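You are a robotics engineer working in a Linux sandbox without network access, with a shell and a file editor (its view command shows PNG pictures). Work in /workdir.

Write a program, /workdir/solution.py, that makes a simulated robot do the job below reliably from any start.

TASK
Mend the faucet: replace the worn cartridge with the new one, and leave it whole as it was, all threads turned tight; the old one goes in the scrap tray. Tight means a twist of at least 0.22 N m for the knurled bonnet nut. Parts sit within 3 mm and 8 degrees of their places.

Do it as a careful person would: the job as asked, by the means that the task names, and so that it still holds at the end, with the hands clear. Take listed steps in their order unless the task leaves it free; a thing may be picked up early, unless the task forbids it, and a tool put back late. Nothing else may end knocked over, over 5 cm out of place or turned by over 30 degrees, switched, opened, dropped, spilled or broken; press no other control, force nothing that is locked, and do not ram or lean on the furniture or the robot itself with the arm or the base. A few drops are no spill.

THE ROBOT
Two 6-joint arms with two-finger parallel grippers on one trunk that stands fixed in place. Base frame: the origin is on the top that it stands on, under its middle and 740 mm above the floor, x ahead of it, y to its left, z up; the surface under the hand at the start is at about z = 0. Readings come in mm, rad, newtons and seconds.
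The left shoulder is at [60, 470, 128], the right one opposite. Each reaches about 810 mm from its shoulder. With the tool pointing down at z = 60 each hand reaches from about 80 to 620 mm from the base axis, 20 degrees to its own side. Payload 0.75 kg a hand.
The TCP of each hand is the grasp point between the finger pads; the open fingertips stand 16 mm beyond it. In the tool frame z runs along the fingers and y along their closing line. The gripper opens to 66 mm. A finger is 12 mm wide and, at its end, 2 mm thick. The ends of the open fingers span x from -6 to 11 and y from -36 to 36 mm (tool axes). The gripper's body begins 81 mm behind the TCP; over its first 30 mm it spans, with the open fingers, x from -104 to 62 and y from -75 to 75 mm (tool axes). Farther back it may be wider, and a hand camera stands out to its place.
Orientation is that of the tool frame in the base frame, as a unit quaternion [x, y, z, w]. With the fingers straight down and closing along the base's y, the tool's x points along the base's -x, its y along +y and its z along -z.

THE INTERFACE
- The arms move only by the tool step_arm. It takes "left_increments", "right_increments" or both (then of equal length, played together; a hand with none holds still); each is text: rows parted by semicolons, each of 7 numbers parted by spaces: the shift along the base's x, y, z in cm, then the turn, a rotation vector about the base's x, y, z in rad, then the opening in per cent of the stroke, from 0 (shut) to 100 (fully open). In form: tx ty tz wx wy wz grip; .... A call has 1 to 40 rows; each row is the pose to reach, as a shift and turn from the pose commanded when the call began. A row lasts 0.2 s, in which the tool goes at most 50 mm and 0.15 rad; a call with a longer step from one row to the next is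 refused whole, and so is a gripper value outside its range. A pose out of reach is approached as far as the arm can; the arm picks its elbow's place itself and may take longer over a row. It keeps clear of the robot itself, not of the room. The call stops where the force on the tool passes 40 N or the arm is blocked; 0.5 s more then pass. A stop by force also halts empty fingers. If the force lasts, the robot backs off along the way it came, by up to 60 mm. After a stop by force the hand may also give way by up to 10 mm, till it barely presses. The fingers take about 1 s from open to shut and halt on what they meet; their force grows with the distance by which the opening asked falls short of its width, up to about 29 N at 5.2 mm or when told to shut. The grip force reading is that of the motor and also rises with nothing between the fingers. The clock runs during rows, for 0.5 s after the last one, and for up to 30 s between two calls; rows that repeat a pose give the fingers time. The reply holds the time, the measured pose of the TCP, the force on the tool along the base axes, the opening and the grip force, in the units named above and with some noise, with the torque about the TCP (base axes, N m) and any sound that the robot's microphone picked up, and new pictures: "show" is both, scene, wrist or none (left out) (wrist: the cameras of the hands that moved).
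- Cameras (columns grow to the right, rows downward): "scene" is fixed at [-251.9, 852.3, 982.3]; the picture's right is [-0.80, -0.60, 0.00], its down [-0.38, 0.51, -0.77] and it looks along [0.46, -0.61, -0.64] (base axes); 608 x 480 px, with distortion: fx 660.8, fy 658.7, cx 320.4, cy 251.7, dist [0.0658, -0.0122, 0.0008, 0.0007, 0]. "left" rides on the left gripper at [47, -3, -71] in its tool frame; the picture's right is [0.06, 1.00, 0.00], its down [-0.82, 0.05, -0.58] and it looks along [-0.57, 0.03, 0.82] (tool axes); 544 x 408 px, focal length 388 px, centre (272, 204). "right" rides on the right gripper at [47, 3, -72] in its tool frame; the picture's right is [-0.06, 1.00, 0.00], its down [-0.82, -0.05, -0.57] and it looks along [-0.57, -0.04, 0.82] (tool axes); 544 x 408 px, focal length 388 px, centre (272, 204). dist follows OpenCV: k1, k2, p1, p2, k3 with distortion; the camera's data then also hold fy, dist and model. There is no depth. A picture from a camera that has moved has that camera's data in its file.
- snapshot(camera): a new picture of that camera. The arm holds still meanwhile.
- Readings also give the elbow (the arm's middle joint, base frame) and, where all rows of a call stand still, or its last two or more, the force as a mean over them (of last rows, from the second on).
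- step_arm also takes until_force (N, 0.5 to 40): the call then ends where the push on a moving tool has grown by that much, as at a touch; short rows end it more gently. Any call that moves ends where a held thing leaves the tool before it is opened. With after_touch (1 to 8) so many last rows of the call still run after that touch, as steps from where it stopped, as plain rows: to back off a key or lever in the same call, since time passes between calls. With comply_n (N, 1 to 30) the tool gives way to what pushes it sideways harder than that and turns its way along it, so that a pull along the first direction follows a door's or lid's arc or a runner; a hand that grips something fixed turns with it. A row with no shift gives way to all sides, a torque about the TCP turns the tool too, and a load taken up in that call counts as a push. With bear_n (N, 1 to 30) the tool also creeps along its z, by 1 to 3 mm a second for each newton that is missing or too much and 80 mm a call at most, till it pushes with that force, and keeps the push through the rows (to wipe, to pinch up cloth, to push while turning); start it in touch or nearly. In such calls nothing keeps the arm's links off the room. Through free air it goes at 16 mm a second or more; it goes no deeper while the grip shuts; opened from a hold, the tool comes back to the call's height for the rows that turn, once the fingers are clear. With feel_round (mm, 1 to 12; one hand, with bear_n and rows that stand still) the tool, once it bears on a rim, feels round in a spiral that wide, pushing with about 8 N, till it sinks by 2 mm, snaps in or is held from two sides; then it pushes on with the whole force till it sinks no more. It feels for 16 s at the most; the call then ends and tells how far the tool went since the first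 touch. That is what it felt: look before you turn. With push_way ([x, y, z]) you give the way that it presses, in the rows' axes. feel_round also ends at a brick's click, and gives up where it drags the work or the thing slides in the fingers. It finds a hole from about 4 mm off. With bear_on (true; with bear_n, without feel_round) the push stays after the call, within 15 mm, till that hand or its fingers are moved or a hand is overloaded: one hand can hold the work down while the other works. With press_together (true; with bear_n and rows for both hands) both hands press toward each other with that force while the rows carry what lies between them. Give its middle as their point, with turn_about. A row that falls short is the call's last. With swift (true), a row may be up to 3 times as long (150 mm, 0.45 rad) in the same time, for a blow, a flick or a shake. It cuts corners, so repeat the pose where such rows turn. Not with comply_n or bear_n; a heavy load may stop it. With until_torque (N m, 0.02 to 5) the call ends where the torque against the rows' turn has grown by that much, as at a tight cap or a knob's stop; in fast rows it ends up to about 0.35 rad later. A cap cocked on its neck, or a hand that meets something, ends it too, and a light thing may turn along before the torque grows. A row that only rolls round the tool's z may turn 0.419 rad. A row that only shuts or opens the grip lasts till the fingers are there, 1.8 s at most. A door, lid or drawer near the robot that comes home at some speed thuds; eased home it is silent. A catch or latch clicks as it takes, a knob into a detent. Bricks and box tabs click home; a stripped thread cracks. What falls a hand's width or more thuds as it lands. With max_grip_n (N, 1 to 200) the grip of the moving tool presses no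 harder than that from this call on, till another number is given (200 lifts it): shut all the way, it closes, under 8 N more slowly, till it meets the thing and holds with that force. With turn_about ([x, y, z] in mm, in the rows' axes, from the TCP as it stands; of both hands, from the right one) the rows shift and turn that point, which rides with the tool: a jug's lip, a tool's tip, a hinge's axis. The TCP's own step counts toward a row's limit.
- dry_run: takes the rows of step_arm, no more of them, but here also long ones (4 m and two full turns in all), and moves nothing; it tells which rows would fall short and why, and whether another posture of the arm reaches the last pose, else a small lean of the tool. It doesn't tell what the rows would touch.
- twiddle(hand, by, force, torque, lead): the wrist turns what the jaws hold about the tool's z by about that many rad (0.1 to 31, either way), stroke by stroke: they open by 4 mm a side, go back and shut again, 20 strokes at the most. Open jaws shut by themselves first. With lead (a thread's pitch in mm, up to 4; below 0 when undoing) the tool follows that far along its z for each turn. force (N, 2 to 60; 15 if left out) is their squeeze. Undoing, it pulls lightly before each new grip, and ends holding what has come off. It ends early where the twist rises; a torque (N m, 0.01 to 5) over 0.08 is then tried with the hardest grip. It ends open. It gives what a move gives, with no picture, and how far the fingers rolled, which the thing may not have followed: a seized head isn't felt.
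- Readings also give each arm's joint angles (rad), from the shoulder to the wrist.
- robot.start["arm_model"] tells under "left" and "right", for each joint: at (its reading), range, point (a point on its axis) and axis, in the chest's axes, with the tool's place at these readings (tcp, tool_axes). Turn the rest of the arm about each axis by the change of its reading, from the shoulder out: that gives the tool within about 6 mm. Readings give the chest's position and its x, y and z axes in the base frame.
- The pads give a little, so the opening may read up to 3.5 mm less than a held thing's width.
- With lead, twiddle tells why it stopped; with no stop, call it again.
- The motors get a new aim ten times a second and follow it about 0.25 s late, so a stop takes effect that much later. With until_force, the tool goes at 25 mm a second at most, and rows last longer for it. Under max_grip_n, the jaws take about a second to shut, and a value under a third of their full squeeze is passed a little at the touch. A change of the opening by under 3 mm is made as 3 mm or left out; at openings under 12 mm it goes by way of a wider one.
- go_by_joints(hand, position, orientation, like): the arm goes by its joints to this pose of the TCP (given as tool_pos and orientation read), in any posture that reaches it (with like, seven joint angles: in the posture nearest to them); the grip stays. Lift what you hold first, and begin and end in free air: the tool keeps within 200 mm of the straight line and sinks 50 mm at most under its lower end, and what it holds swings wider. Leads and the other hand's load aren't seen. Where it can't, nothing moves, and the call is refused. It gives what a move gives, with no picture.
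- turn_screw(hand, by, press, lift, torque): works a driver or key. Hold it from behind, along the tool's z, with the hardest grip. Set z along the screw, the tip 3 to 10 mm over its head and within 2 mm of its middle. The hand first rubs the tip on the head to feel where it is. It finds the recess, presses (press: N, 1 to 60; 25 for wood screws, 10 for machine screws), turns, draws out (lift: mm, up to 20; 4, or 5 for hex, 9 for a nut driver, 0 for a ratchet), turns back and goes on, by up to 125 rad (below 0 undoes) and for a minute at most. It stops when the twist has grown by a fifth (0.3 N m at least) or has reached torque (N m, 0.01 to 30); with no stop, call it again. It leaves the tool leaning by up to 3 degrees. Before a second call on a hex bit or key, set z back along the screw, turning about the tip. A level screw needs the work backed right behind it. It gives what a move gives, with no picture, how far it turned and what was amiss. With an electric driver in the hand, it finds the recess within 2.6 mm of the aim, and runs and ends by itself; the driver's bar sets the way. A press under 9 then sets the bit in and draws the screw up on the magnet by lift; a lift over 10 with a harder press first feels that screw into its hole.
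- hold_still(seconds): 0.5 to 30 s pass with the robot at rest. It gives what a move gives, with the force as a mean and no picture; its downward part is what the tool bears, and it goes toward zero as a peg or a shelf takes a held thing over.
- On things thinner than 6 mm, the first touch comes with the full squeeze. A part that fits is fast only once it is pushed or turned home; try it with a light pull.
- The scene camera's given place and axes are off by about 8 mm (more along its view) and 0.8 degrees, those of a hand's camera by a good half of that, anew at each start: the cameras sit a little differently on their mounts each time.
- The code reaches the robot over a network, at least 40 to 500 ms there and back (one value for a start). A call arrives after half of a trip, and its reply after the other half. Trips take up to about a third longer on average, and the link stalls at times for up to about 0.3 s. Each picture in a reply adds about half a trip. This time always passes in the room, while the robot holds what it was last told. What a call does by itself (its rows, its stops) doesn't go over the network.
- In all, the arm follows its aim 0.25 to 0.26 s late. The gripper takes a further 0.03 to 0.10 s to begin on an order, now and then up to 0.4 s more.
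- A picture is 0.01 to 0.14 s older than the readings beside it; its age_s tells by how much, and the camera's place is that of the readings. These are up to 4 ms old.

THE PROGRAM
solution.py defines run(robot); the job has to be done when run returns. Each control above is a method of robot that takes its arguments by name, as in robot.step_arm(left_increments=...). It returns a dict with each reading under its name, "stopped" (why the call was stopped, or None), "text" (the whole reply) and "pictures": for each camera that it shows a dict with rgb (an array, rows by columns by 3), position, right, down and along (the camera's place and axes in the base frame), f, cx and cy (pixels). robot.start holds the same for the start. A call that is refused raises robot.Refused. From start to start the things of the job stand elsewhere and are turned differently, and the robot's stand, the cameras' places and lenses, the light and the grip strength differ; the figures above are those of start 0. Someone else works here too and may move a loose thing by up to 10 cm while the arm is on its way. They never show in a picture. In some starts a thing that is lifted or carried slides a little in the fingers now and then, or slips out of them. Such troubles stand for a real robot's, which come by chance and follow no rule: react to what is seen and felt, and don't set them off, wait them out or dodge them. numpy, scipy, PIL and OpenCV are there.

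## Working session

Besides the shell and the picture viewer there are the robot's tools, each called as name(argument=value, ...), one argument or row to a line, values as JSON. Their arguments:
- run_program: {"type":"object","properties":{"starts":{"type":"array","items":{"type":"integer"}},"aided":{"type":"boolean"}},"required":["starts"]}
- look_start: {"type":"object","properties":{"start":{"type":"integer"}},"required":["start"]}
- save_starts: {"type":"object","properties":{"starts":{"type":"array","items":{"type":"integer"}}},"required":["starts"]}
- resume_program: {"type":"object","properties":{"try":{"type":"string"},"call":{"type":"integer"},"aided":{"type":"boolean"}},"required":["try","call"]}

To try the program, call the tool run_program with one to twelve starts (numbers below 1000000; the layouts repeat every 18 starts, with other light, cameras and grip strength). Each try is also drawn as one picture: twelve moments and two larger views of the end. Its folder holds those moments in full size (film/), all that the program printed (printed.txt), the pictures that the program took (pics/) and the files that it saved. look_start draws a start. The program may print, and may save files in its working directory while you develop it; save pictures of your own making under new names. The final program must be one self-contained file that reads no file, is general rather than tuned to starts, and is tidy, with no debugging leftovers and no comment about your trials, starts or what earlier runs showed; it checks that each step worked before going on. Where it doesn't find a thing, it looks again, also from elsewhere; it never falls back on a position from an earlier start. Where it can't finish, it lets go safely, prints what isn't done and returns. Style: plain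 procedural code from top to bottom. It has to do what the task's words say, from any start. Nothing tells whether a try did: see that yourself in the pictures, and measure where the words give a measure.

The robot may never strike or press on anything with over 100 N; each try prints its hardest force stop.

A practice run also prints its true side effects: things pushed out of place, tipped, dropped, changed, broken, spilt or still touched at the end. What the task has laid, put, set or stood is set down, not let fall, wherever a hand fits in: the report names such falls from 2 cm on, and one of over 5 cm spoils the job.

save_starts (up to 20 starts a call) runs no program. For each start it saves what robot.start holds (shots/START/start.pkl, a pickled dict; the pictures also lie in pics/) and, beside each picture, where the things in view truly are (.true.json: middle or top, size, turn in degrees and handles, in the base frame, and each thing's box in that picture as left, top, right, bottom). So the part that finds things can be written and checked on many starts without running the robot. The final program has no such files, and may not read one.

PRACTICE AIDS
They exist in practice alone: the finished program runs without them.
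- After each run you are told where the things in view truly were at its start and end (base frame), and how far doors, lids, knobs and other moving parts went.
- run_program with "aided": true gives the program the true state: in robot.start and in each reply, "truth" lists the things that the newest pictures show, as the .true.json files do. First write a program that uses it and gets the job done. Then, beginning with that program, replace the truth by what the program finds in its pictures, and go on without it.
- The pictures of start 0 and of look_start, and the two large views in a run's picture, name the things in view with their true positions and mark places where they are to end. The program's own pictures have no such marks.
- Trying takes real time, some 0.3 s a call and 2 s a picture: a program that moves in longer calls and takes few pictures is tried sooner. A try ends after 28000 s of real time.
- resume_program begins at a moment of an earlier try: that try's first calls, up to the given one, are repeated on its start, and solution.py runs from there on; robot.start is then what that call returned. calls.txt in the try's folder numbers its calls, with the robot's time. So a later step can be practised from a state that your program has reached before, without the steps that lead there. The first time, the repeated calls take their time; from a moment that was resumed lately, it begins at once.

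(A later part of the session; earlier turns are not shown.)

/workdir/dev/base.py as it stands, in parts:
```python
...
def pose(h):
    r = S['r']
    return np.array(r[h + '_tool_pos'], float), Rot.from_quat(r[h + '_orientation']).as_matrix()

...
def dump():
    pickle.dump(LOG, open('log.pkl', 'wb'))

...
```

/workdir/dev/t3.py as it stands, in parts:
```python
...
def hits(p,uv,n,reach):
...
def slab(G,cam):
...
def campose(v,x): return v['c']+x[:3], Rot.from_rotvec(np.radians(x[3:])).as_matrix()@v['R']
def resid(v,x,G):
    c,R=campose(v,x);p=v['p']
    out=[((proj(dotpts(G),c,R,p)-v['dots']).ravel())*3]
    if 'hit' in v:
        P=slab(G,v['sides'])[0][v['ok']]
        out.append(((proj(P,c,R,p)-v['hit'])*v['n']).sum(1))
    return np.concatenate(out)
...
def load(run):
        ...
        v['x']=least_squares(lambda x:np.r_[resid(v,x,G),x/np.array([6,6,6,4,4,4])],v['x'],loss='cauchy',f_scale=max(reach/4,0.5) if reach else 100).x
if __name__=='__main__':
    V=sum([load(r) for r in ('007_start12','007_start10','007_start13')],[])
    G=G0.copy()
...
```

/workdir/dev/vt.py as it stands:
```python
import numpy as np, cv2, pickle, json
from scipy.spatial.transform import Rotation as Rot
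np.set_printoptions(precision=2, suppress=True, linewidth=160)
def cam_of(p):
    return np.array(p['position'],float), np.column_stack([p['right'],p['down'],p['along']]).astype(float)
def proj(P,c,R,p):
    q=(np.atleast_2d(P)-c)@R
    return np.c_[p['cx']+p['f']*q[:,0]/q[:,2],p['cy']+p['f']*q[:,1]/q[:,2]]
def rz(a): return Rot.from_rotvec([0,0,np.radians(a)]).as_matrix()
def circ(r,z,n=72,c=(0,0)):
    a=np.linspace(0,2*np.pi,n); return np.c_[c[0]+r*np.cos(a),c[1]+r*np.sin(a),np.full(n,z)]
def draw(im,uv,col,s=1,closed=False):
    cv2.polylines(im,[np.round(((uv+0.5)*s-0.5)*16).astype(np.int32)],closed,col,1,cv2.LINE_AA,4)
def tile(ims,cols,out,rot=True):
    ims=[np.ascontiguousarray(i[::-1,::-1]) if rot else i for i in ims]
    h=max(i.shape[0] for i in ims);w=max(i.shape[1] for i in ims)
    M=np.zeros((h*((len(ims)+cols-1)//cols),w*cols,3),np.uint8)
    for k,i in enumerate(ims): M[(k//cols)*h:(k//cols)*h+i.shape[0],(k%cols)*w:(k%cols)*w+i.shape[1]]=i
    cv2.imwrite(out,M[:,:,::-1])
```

View /workdir/pics/v.png

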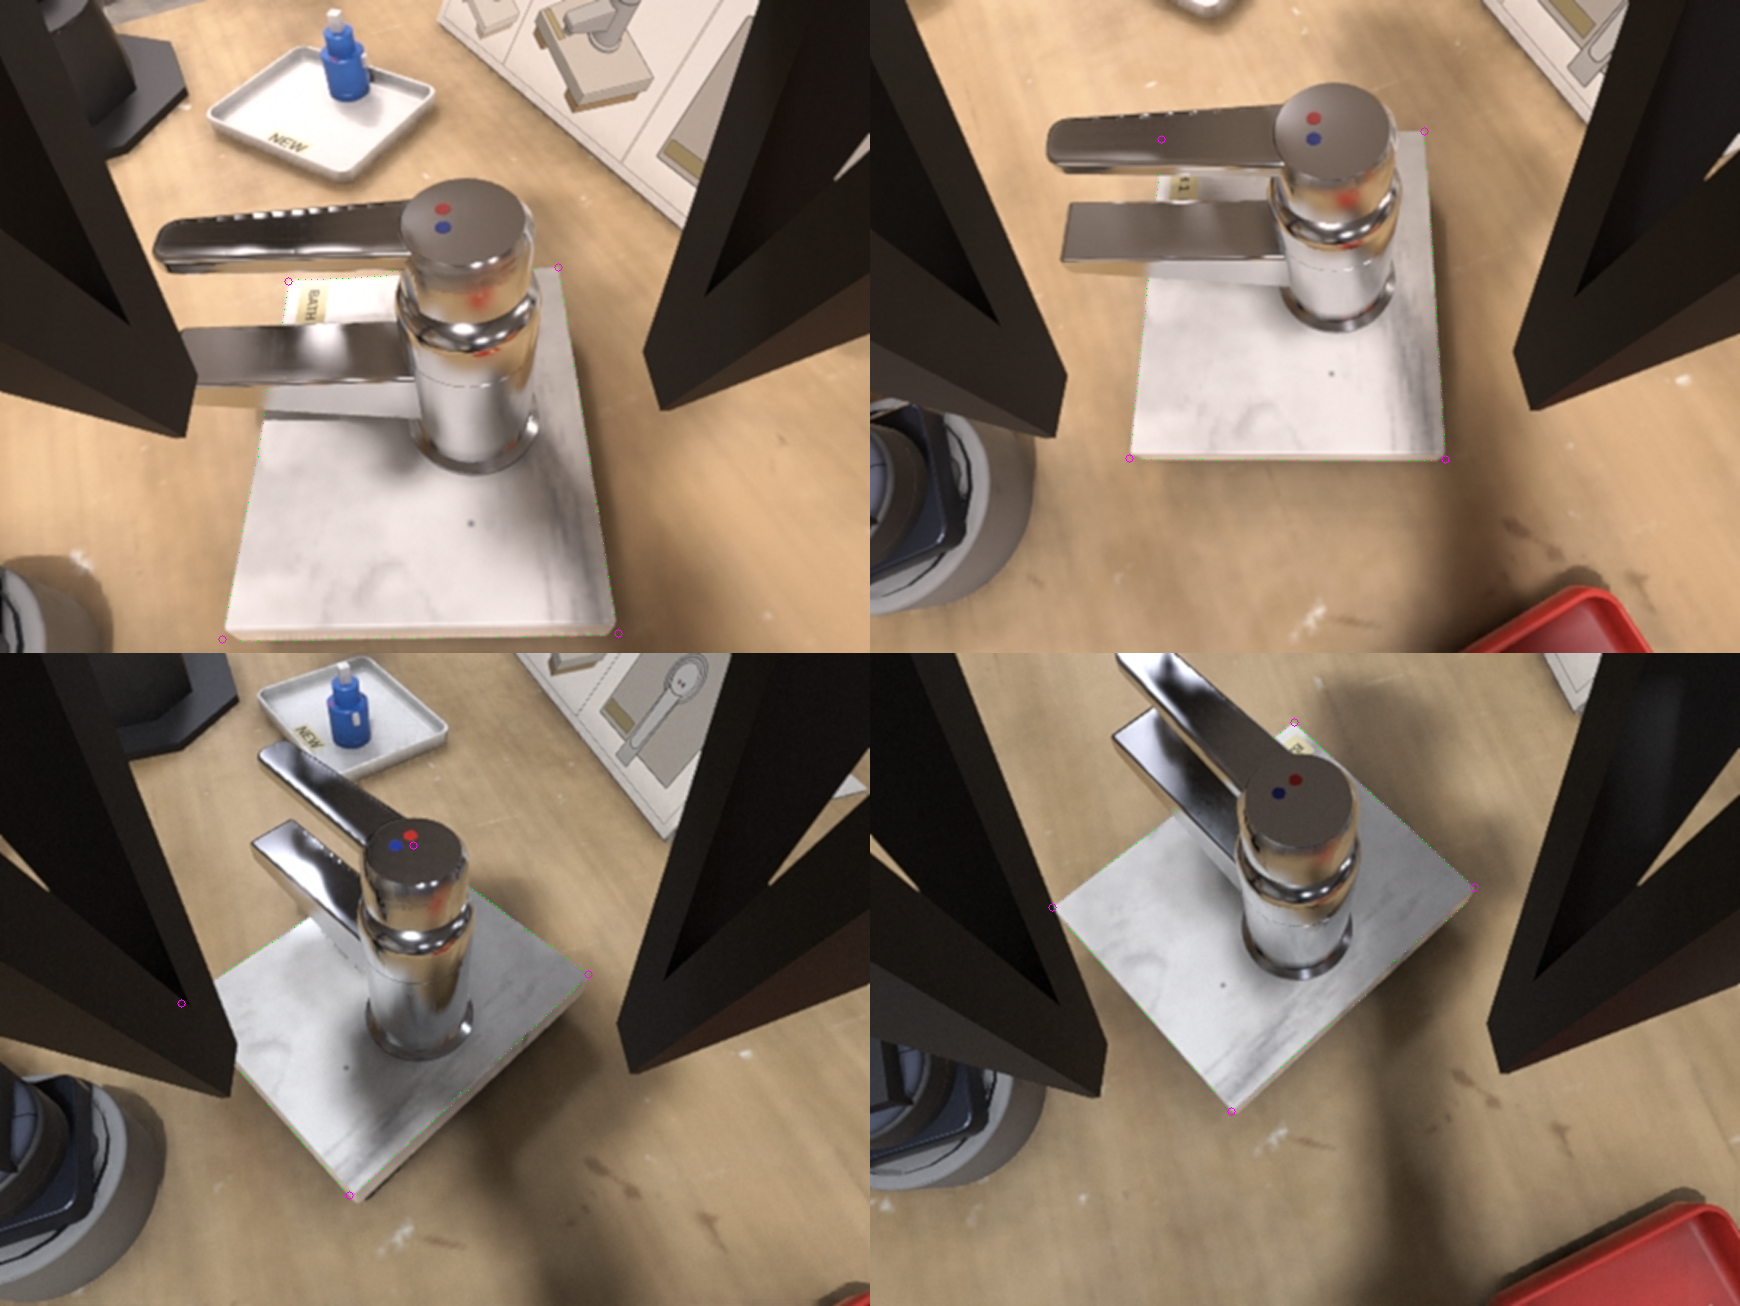

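```bash
cd /workdir/dev; cat > t5.py <<'EOF'
from t3 import *
import t3
def measure(v,G,reach):
    c,R=campose(v,v['x']);p=v['p'];v['sides']=[False]*4
    near=np.array([c[1]>52,c[0]>92,c[1]<-102,c[0]<-92])
    P,T,N=slab(G,v['sides']);uv=proj(P,c,R,p);t=proj(P+T,c,R,p)-uv;t/=np.linalg.norm(t,axis=1)[:,None]
    n=np.c_[-t[:,1],t[:,0]]; n*=np.sign(((proj(P+N,c,R,p)-uv)*n).sum(1))[:,None]
    off,ok=hits(p,uv,n,reach); ok&=~np.repeat(near,40)
    # hidden by the body
    for z in np.linspace(40,163,12):
        q=P+(c-P)*((z-P[:,2])/(c[2]-P[:,2]))[:,None]
        ok&=np.hypot(q[:,0],q[:,1])>30
        if z>60: ok&=~((np.abs(q[:,0])<19)&(q[:,1]<0)&(q[:,1]>-124)&((z<105)|(z>150)))
    v['ok']=ok;v['hit']=(uv+n*off[:,None])[ok];v['n']=n[ok]
t3.measure=measure
def chain(model,q):
    R=np.eye(3);t=np.array([0,0,128.]);pts=[];axs=[]
    for a0,p,a,qi in zip(model['at'],model['point'],model['axis'],q):
        a=np.array(a,float);p=np.array(p,float)
        if not a.any(): continue
        a/=np.linalg.norm(a)
        pts.append(R@p+t);axs.append(R@a)
        Q=Rot.from_rotvec(a*(qi-a0)).as_matrix()
        t=t+R@(p-Q@p);R=R@Q
    return np.array(pts),np.array(axs),R@model['tcp']+t
def design(v):
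    h=v['e']['h'];r=v['e']['r'];pts,axs,tcp=chain(v['model'][h],r[h+'_joint angles'])
    c,R=cam_of(v['p']);Rt=Rot.from_quat(r[h+'_orientation']).as_matrix()
    v['fkerr']=tcp-r[h+'_tool_pos']
    J=np.vstack([np.cross(axs,c-pts).T*np.pi/180,axs.T])
    cols=[J]
    cols.append(np.vstack([Rt,np.zeros((3,3))]));cols.append(np.vstack([np.zeros((3,3)),Rt]))
    masses=[(0.8,(pts[1]+pts[2])/2,1),(0.7,(pts[2]+pts[4])/2,2),(0.8,pts[4]+(tcp-pts[4])*0.4,5)]
    tau=np.array([sum(m*np.cross(p-pts[j],[0,0,-9.81e-3])@axs[j] for m,p,l in masses if l>=j) for j in range(6)])
    v['tau']=tau
    cols.append((J*tau)[:,[1,2,3,4]])
    cols.append(np.vstack([np.eye(3),np.zeros((3,3))]))
    cols.append(np.r_[np.cross([0,0,1],c-v['o'])*np.pi/180,0,0,1][:,None])
    A=np.hstack(cols)
    return np.vstack([v['F'].T@A[:3],v['F'].T@A[3:]])
SIG=np.r_[[1.5]*6,[3]*3,[.4]*3,.2,.3,1,1,.5,.5,.5,.4]
if __name__=='__main__':
    V=sum([load(r) for r in ('007_start12','007_start10','007_start13')],[])
    G=np.array([90,50,-100,36,14,4,-5.5,163.2])
    groups={}
    for v in V: v['A']=design(v);groups.setdefault((tuple(v['o']),v['e']['h']),[]).append(v)
    print(np.abs([v['fkerr'] for v in V]).max(0))
    Z={k:np.zeros(len(SIG)) for k in groups}
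    def fitg(k,reach):
        vs=groups[k]
        if reach:
            for v in vs: measure(v,G,reach)
        Z[k]=least_squares(lambda z:np.concatenate([resid(v,v['A']@z,G) for v in vs]+[z/SIG]),Z[k],loss='cauchy' if reach else 'soft_l1',f_scale=max(reach/4,0.7) if reach else 3,x_scale=SIG,max_nfev=30).x
        for v in vs: v['x']=v['A']@Z[k]
    for k in groups:
        for reach in (0,20,10,5): fitg(k,reach)
    free=[1,2,3,5,6];ks=list(groups);m=len(SIG)
    for it in range(2):
        def f(z):
            g=G.copy();g[free]=z[:5]
            return np.concatenate([np.concatenate([resid(v,v['A']@z[5+m*i:5+m*i+m],g) for v in groups[k]]+[z[5+m*i:5+m*i+m]/SIG]) for i,k in enumerate(ks)])
        from scipy.sparse import lil_matrix
        n=[sum(len(resid(v,v['x'],G)) for v in groups[k])+m for k in ks];sp=lil_matrix((sum(n),5+m*len(ks)));j=0
        for i,a in enumerate(n): sp[j:j+a,:5]=1;sp[j:j+a,5+m*i:5+m*i+m]=1;j+=a
        s=least_squares(f,np.r_[G[free],np.concatenate([Z[k] for k in ks])],jac_sparsity=sp,loss='cauchy',f_scale=0.7,x_scale='jac',max_nfev=30)
        G[free]=s.x[:5]
        for i,k in enumerate(ks):
            Z[k]=s.x[5+m*i:5+m*i+m]
            for v in groups[k]: v['x']=v['A']@Z[k]
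            fitg(k,4)
        print(G,np.median(np.abs(s.fun)))
    for k in ks:
        print(k[1],Z[k])
        print('   ',np.array([np.median(np.abs(resid(v,v['x'],G)[4:])) for v in groups[k]]),'\n   ',np.array([np.abs(resid(v,v['x'],G)[:4]).max()/3 for v in groups[k]]))
    print(V[2]['tau'])
    pickle.dump((V,G),open('cal.pkl','wb'))
EOF
time python3 t5.py
```

```text
[0.62 0.46 0.89]
[ 90.    50.02 -99.94  36.21  14.     3.97  -5.51 163.2 ] 0.2074862167205319
[ 90.    50.03 -99.89  36.38  14.     3.98  -5.52 163.2 ] 0.19011572275762925
left [-0.67 -0.57  1.36  3.79 -1.31  1.41 -3.72 -1.13 -2.39  0.13  0.41 -0.05  0.05 -0.35 -0.24  0.78 -0.04  3.6   0.17  1.24]
    [0.16 0.21 0.12 0.16 0.26 0.07 0.15 0.11 0.21 0.25 0.1  0.18] 
    [0.79 0.27 0.16 0.41 0.55 0.19 0.7  0.15 0.33 1.04 0.37 0.44]
right [-0.08  0.14 -1.64  4.12 -1.66 -0.6  -2.57 -1.92  9.   -0.06  0.28 -0.07  0.    0.25  3.89  0.09 -0.04 -8.21  0.12 -0.86]
    [0.24 0.16 0.15 0.1  0.2  0.09 0.16 0.15 0.13 0.31 0.42 0.19] 
    [0.97 0.53 0.25 0.85 0.52 0.03 0.89 0.24 0.78 0.31 0.24 0.42]
left [ 1.1   0.22 -0.12 -1.01 -1.8   1.16  1.68 -1.42 -5.31  0.27  0.22 -0.02  0.02  0.11 -0.28  0.8  -0.08  2.2   5.27  0.76]
    [0.13 0.08 0.17 0.19 0.29 0.29 0.13 0.15 0.12 0.18 0.18 0.13] 
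    [0.58 0.25 0.2  0.33 0.69 0.14 0.16 0.3  0.21 1.42 0.2  0.34]
right [ 0.35 -0.14 -0.09 -0.24 -0.64 -1.27  3.63 -0.21 -5.88  0.13  0.31 -0.08  0.03 -0.05  0.51  0.84 -0.05 -0.05  0.05 -0.26]
    [0.13 0.13 0.12 0.14 0.13 0.13 0.22 0.18 0.12 0.28 0.18 0.29] 
    [0.36 0.36 0.18 0.67 0.06 0.09 0.22 0.18 0.34 0.51 0.36 0.9 ]
left [ 0.57  0.33 -0.59 -0.35 -0.84 -1.84 -4.68  3.55  8.12 -0.07  0.46 -0.02  0.02  0.   -1.7   0.29 -0.09  2.89  0.3   0.24]
    [0.27 0.42 0.13 0.32 0.26 0.19 0.22 0.18 0.25 0.06 0.36 0.37] 
    [0.38 0.66 0.76 0.1  0.93 0.21 0.28 0.16 0.2  0.89 0.31 0.53]
right [ 0.9  -0.13 -0.21 -1.46 -1.52  2.44  2.86  2.02 -9.4  -0.13  0.75  0.04  0.05  0.07 -0.27  0.75 -0.    0.09  0.14 -0.75]
    [0.22 0.08 0.25 0.17 0.19 0.22 0.22 0.39 0.11] 
    [0.11 0.52 0.41 0.36 1.23 0.11 0.7  0.22 0.32]
[0.   5.92 3.39 0.   0.   0.  ]
real	0m34.828s
user	0m42.398s
sys	0m0.491s
```

```bash
cd /workdir/dev; cat > t6.py <<'EOF'
from vt import *
ims=[]
for i in range(18):
    d=pickle.load(open(f'../shots/{i}/start.pkl','rb'))
    for h in ('left','right'):
        p=d['pictures'][h];c,R=cam_of(p);Rt=Rot.from_quat(d[h+'_orientation']).as_matrix();t=np.array(d[h+'_tool_pos'])
        if i<5: print(i,h,Rt.T@(c-t),Rot.from_matrix(Rt.T@R).as_rotvec(degrees=True),p['f'],p['cx'],p['cy'],p['rgb'].shape)
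        if i<6:
            im=(255*(p['rgb']/255.)**0.6).astype(np.uint8)
            for sy in (-1,1):
                draw(im,proj(np.array([[-6,33*sy,-30],[-6,33*sy,16],[6,33*sy,16],[6,33*sy,-30]])@Rt.T+t,c,R,p),(255,0,255))
            ims.append(im[80:330])
tile(ims,3,'../pics/v.png')
EOF
python3 t6.py
```

```text
0 left [ 47.54  -3.1  -70.58] [-28.07 -26.4   83.69] 387.8 272.0 204.0 (408, 544, 3)
0 right [ 48.79   3.01 -71.18] [-26.78 -28.49  90.22] 387.8 272.0 204.0 (408, 544, 3)
1 left [ 47.38  -2.51 -70.8 ] [-28.04 -26.54  83.54] 387.8 272.0 204.0 (408, 544, 3)
1 right [ 46.34   3.05 -71.22] [-26.97 -28.51  90.12] 387.8 272.0 204.0 (408, 544, 3)
2 left [ 47.34  -2.7  -70.99] [-28.08 -26.57  83.63] 387.8 272.0 204.0 (408, 544, 3)
2 right [ 46.75   2.1  -71.07] [-26.87 -28.59  90.2 ] 387.8 272.0 204.0 (408, 544, 3)
3 left [ 47.55  -2.69 -71.38] [-28.07 -26.37  83.6 ] 387.8 272.0 204.0 (408, 544, 3)
3 right [ 48.17   3.69 -71.04] [-26.89 -28.55  90.22] 387.8 272.0 204.0 (408, 544, 3)
4 left [ 47.24  -2.99 -71.09] [-28.12 -26.48  83.58] 387.8 272.0 204.0 (408, 544, 3)
4 right [ 47.04   2.24 -71.5 ] [-27.03 -28.5   90.14] 387.8 272.0 204.0 (408, 544, 3)
```

View /workdir/pics/v.png

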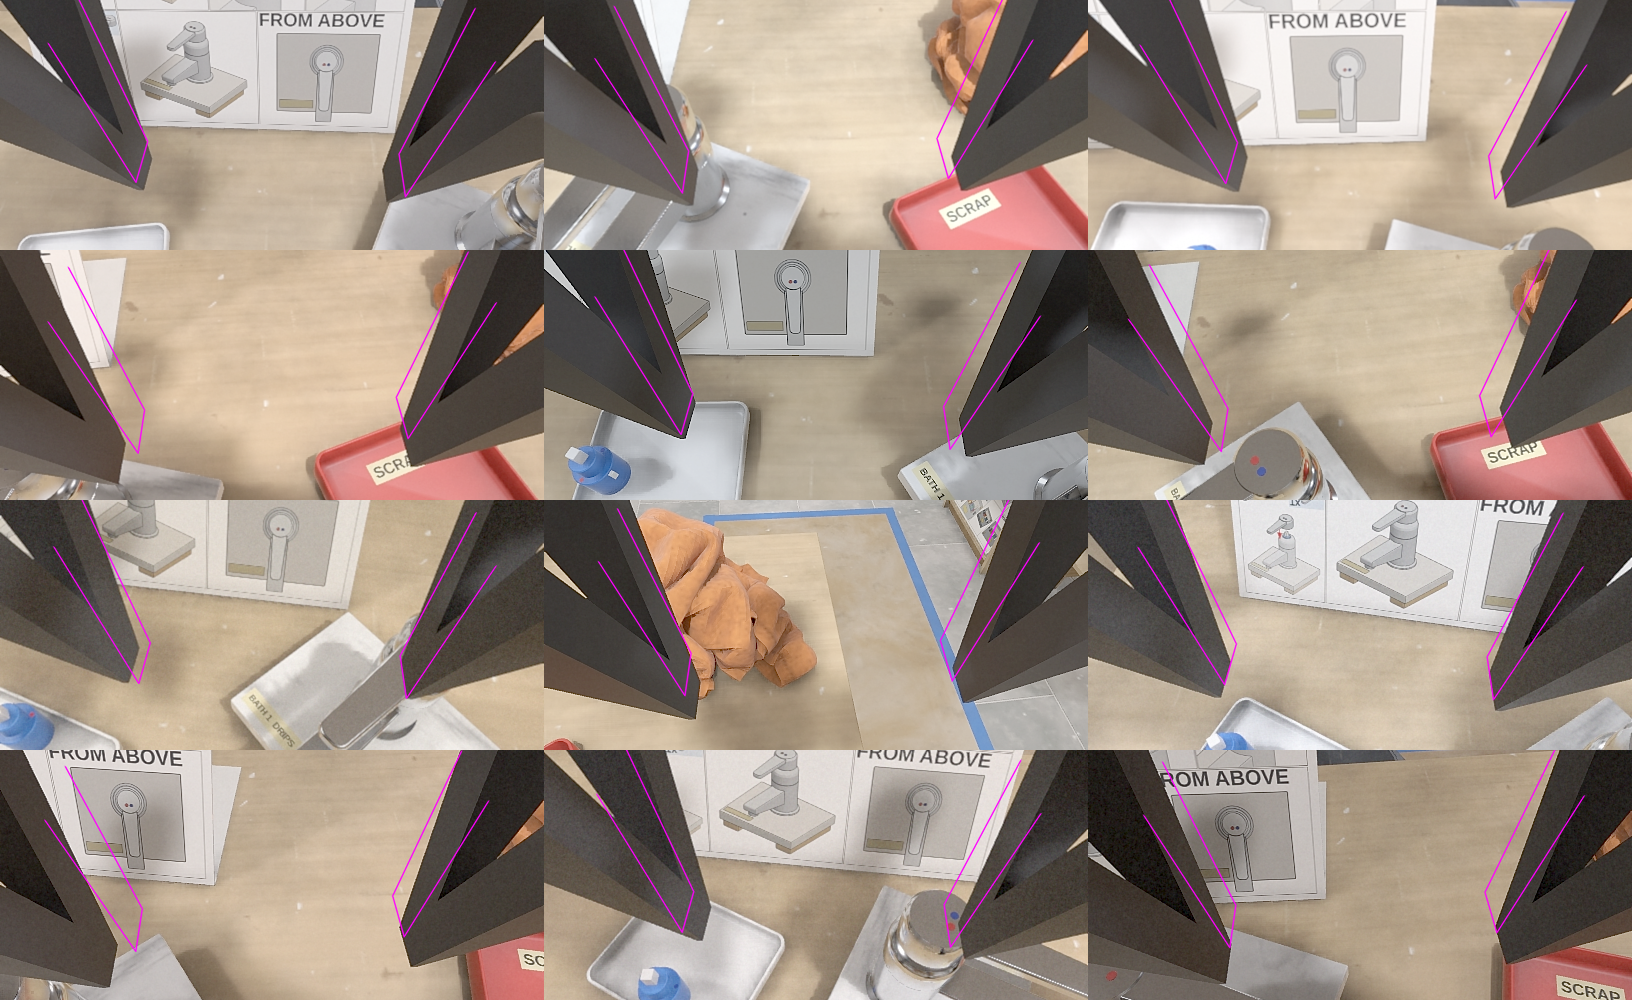

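```bash
cd /workdir/dev; cat > t7.py <<'EOF'
from t5 import *
V,G=pickle.load(open('cal.pkl','rb'))
groups={}
for v in V: groups.setdefault((tuple(v['o']),v['e']['h']),[]).append(v)
ims=[]
for k,vs in groups.items():
    M=[]
    for v in vs:
        h=k[1];r=v['e']['r'];c,R=cam_of(v['p']);Rt=Rot.from_quat(r[h+'_orientation']).as_matrix()
        M.append(np.r_[Rt.T@(c-r[h+'_tool_pos']),Rot.from_matrix(Rt.T@R).as_rotvec(degrees=True)])
    print(k[1],np.mean(M,0),np.std(M,0))
    m=np.mean([v['p']['rgb'] for v in vs],0)
    ims.append((255*(m/255)**0.5).astype(np.uint8))
a=cv2.resize(ims[0][100:200,370:470],None,fx=4,fy=4,interpolation=cv2.INTER_CUBIC)
tile(ims[:5]+[a],3,'../pics/v.png')
EOF
python3 t7.py
```

```text
left [ 47.49  -2.78 -70.91 -28.11 -26.49  83.54] [0.3  0.22 0.17 0.07 0.07 0.04]
right [ 47.34   2.1  -71.2  -26.87 -28.48  90.11] [0.62 0.52 0.18 0.06 0.07 0.08]
left [ 47.33  -2.91 -70.95 -28.07 -26.49  83.66] [0.16 0.27 0.17 0.05 0.07 0.04]
right [ 48.15   3.26 -71.32 -26.87 -28.51  90.24] [0.52 0.61 0.25 0.07 0.07 0.05]
left [ 47.34  -2.97 -70.8  -28.04 -26.48  83.65] [0.27 0.34 0.26 0.05 0.1  0.05]
right [ 48.65   3.38 -71.32 -26.91 -28.51  90.26] [0.3  0.47 0.22 0.09 0.06 0.06]
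```

View /workdir/pics/v.png

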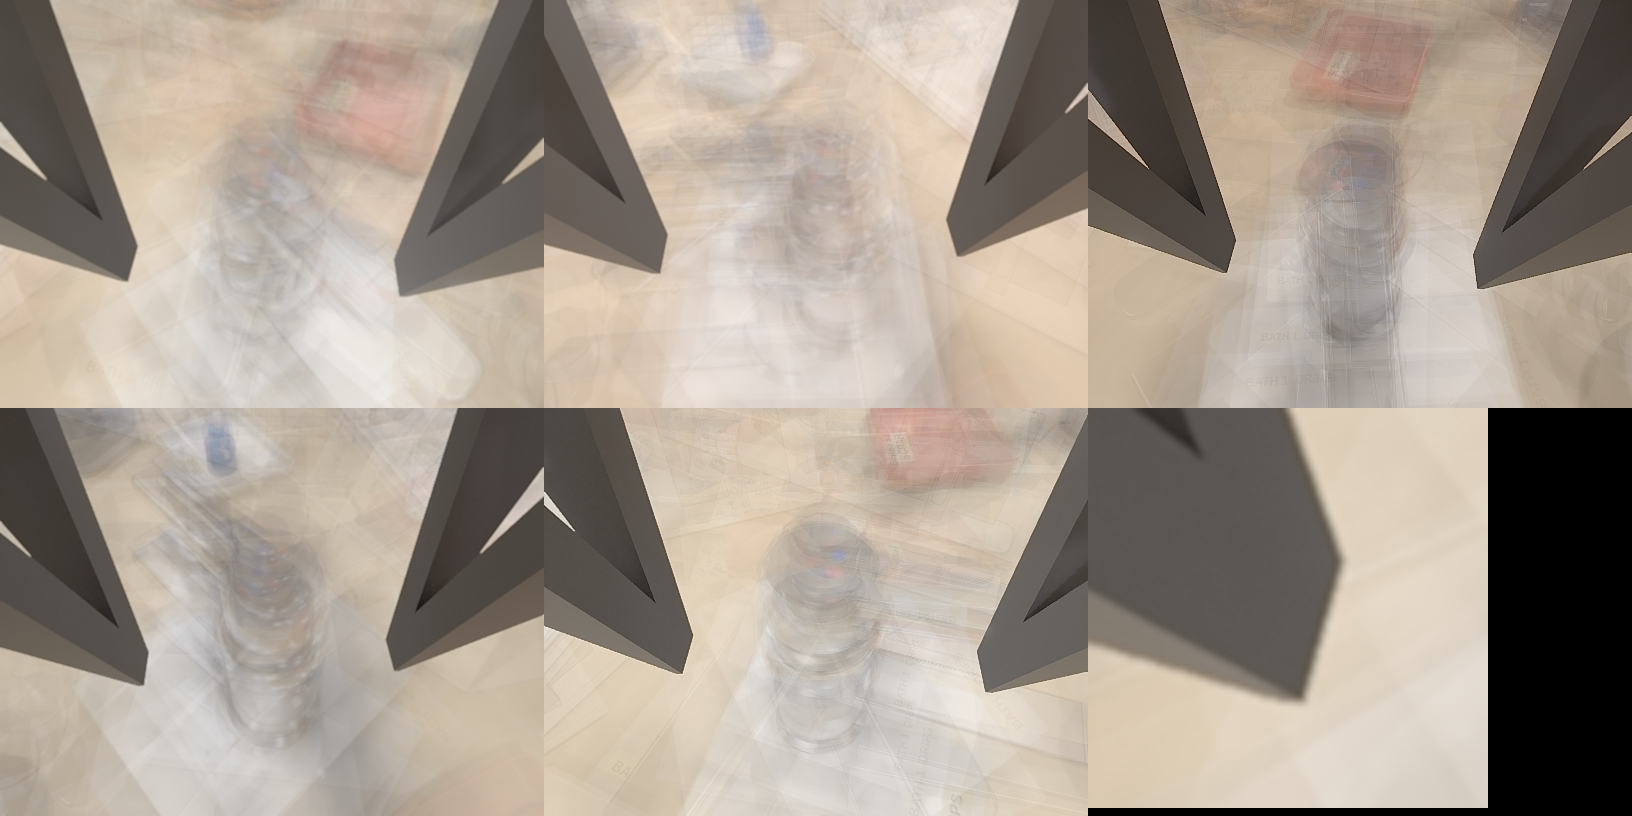

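```bash
cd /workdir/dev; cat > t8.py <<'EOF'
from t5 import *
V,G=pickle.load(open('cal.pkl','rb'))
groups={}
for v in V: groups.setdefault((tuple(v['o']),v['e']['h']),[]).append(v)
def fing(g,w=66):
    A=[];B=[]
    for sy in (-1,1):
        xa,xb,xc,yd,ytip,dy=g[:6] if sy<0 else g[6:12]
        y=w/2+dy
        for a,b,n in (([xb,sy*y,-30],[xa,sy*y,16],30),([xa,sy*y,16],[xc,sy*y,16],8),([xc,sy*(y+ytip),16],[12,sy*(y+yd),-15],24)):
            a,b=np.array(a,float),np.array(b,float);u=np.linspace(0.12,0.88,n)[:,None] if n==8 else np.linspace(0.04,0.96,n)[:,None]
            A.append(a+(b-a)*u);B.append(a+(b-a)*u+(b-a)*0.01*sy)
    return np.vstack(A),np.vstack(B)
def fhits(im,uv,n,reach):
    s=np.arange(-reach-5,reach+5.01,0.5)
    X=uv[:,None,0]+n[:,None,0]*s;Y=uv[:,None,1]+n[:,None,1]*s
    prof=cv2.remap(im,X.astype(np.float32),Y.astype(np.float32),cv2.INTER_LINEAR,borderMode=cv2.BORDER_REPLICATE).mean(2)
    g=gaussian_filter1d(prof,1.5,axis=1,order=1)
    sc=np.where((np.abs(s)<=reach)&(X>2)&(X<541)&(Y>2)&(Y<405),g,0)
    k=np.clip(sc.argmax(1),1,len(s)-2); i=np.arange(len(k))
    den=g[i,k-1]-2*g[i,k]+g[i,k+1]
    return s[k]+0.25*(g[i,k-1]-g[i,k+1])/np.where(den<0,den,-1),sc[i,k]>4
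g=np.array([-6,-12,6,16,1,0]*2,float)
C=[]
for k,vs in groups.items():
    h=k[1];M=[]
    for v in vs:
        r=v['e']['r'];c,R=cam_of(v['p']);Rt=Rot.from_quat(r[h+'_orientation']).as_matrix()
        M.append(np.r_[Rt.T@(c-r[h+'_tool_pos']),Rot.from_matrix(Rt.T@R).as_rotvec()]);v['Rt']=Rt
    M=np.mean(M,0);Mp,MR=M[:3],Rot.from_rotvec(M[3:]).as_matrix()
    if len(sys.argv)>1:
        for v in vs:
            v['c']=v['F'].T@(v['e']['r'][h+'_tool_pos']+v['Rt']@Mp-v['o'])
            if sys.argv[1]=='2': v['R']=v['F'].T@v['Rt']@MR
    C.append(dict(vs=vs,Mp=Mp,MR=MR,im=np.mean([v['p']['rgb'] for v in vs],0).astype(np.float32),z=np.zeros(len(SIG)),p=vs[0]['p']))
def fproj(c,z,P): return proj(P,c['Mp']+z[6:9],Rot.from_rotvec(np.radians(z[9:12])).as_matrix()@c['MR'],c['p'])
def fmeas(c,reach):
    A,B=fing(g);uv=fproj(c,c['z'],A);t=fproj(c,c['z'],B)-uv;t/=np.linalg.norm(t,axis=1)[:,None];n=np.c_[-t[:,1],t[:,0]]
    if n[35,0]<0: n=-n
    off,ok=fhits(c['im'],uv,n,reach);c['ok']=ok;c['hit']=(uv+n*off[:,None])[ok];c['n']=n[ok]
def fres(c,z,g): return ((fproj(c,z,fing(g)[0][c['ok']])-c['hit'])*c['n']).sum(1)
S2=SIG.copy();S2[6:9]=5;S2[16:19]=[1,1,.5]
def res(c,z,g,w): return np.concatenate([resid(v,v['A']@z,G)*0.5 for v in c['vs']]+[fres(c,z,g)*w,z/S2])
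for c in C:
    c['z']=least_squares(lambda z:np.concatenate([resid(v,v['A']@z,G) for v in c['vs']]+[z/S2]),c['z'],loss='soft_l1',x_scale=SIG).x
m=len(SIG)
from scipy.sparse import lil_matrix
for reach,w in ((35,0.05),(15,0.3),(5,1),(3,1)):
    for c in C: fmeas(c,reach)
    f=lambda x:np.concatenate([res(c,x[12+m*i:12+m*i+m],x[:12],w) for i,c in enumerate(C)]+[(x[:12]-[-6,-12,6,16,1,0]*2)/[3,5,3,5,2,.02,3,5,3,5,2,.02]])
    n=[len(res(c,c['z'],g,w)) for c in C];sp=lil_matrix((sum(n)+12,12+m*len(C)));j=0;sp[:,:12]=1
    for i,a in enumerate(n): sp[j:j+a,12+m*i:12+m*i+m]=1;j+=a
    s=least_squares(f,np.r_[g,np.concatenate([c['z'] for c in C])],jac_sparsity=sp,loss='cauchy',f_scale=0.7,x_scale='jac',max_nfev=40,tr_options=dict(atol=1e-10,btol=1e-10,maxiter=500))
    g=s.x[:12]
    for i,c in enumerate(C): c['z']=s.x[12+m*i:12+m*i+m]
    print(g,s.cost)
for c in C:
    print(c['z'],np.median(np.abs(fres(c,c['z'],g))).round(2),np.median(np.abs(np.concatenate([resid(v,v['A']@c['z'],G) for v in c['vs']]))).round(3))
EOF
(python3 t8.py > /tmp/a.txt & python3 t8.py 1 > /tmp/b.txt; wait); cat /tmp/a.txt /tmp/b.txt
```

```text
[ -2.61 -10.4    7.68  20.09   1.17   0.    -3.12 -10.97   7.56  20.1    1.19   0.  ] 86.53346062355139
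[ -2.23 -10.27   7.73  20.43   1.16   0.    -2.66 -10.75   7.65  19.47   1.17  -0.  ] 113.28456236757505
[ -2.2  -10.2    7.69  20.25   1.19   0.    -2.68 -10.7    7.54  19.41   1.22   0.  ] 157.61458033727598
[ -2.2  -10.18   7.68  20.25   1.23   0.    -2.7  -10.7    7.53  19.32   1.23   0.  ] 157.6458124872126
[-0.79 -0.79  1.52  3.89 -1.31  2.   -3.63 -1.25 -2.45  0.06  0.41  0.43  0.07 -0.37 -0.51  0.8  -0.19  2.97  0.01  1.01] 0.38 0.163
[-0.21  0.13 -1.35  4.24 -1.55 -0.89 -1.63 -0.66  8.57  0.09  0.14  0.37  0.01  0.15  1.72  0.   -0.03 -7.49 -0.01 -0.63] 0.11 0.251
[ 1.02 -0.25 -0.29 -1.06 -1.51  1.07  1.49 -1.24 -8.37  0.32  0.29 -0.07  0.06  0.13 -0.33  0.33 -0.67  1.03 -0.    0.69] 0.25 0.161
[ 0.4  -0.13  0.01 -0.35 -0.84 -1.65  2.78 -0.86 -6.31 -0.04  0.47  0.19  0.03 -0.07  0.29  0.97 -0.71 -0.99 -0.01 -0.34] 0.17 0.22
[ 0.51  0.19 -0.54 -0.43 -0.78 -2.19 -4.12  3.99  7.72  0.01  0.34 -0.23  0.04  0.01 -0.37  0.   -0.66  1.63 -0.09  0.3 ] 0.2 0.249
[ 0.99 -0.26 -0.22 -1.62 -1.53  2.84  2.22  0.16 -9.   -0.36  0.85 -0.51  0.06  0.07 -0.05  1.08 -0.42  0.    0.07 -1.02] 0.18 0.222
[ -3.06 -10.82   7.34  19.14   1.18   0.    -2.83 -10.62   7.42  18.97   1.16   0.  ] 96.91982813579018
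[ -2.66 -10.69   7.43  19.43   1.24   0.    -2.65 -10.69   7.59  19.13   0.8    0.  ] 108.28209008216213
[ -2.57 -10.46   7.43  19.48   1.26  -0.    -2.76 -10.93   7.54  18.96   0.74   0.  ] 148.50411338289254
[ -2.56 -10.46   7.43  19.49   1.27  -0.    -2.78 -10.95   7.51  18.95   0.78   0.  ] 148.28445387927036
[-0.76 -0.43  0.78  3.79 -1.57  1.96 -3.88 -1.18 -2.44  0.12  0.45  0.39  0.04 -0.13 -0.34  0.69 -0.51  3.78  1.71  1.05] 0.29 0.227
[-0.24  0.39 -1.78  4.07 -1.62 -0.92 -1.85 -0.96  8.67 -0.11  0.13  0.24 -0.02  0.26  3.91 -0.1  -0.61 -8.13 -0.07 -0.66] 0.09 0.237
[ 1.03 -0.15 -0.17 -1.04 -1.6   1.09  1.17 -1.31 -8.47  0.32  0.39 -0.15  0.06  0.09 -0.13  0.57 -0.73  1.24  0.2   0.59] 0.24 0.214
[ 0.45  0.01 -1.46 -0.3  -0.55 -1.58  2.75 -0.71 -6.11  0.05  0.32  0.17  0.04  0.27  0.42  0.9  -0.57 -1.87 -0.03 -0.41] 0.16 0.237
[ 0.47  0.35 -1.03 -0.34 -0.89 -2.38 -4.42  3.88  7.74 -0.06  0.41 -0.31  0.    0.18  1.49  0.01 -0.73  1.57  0.05  0.38] 0.24 0.273
[ 1.03 -0.65 -0.71 -1.63 -1.44  3.07  2.24  0.18 -8.77 -0.34  0.67 -0.55  0.09  0.29 -0.15  0.54 -0.31  0.41 -0.02 -0.75] 0.16 0.19
```

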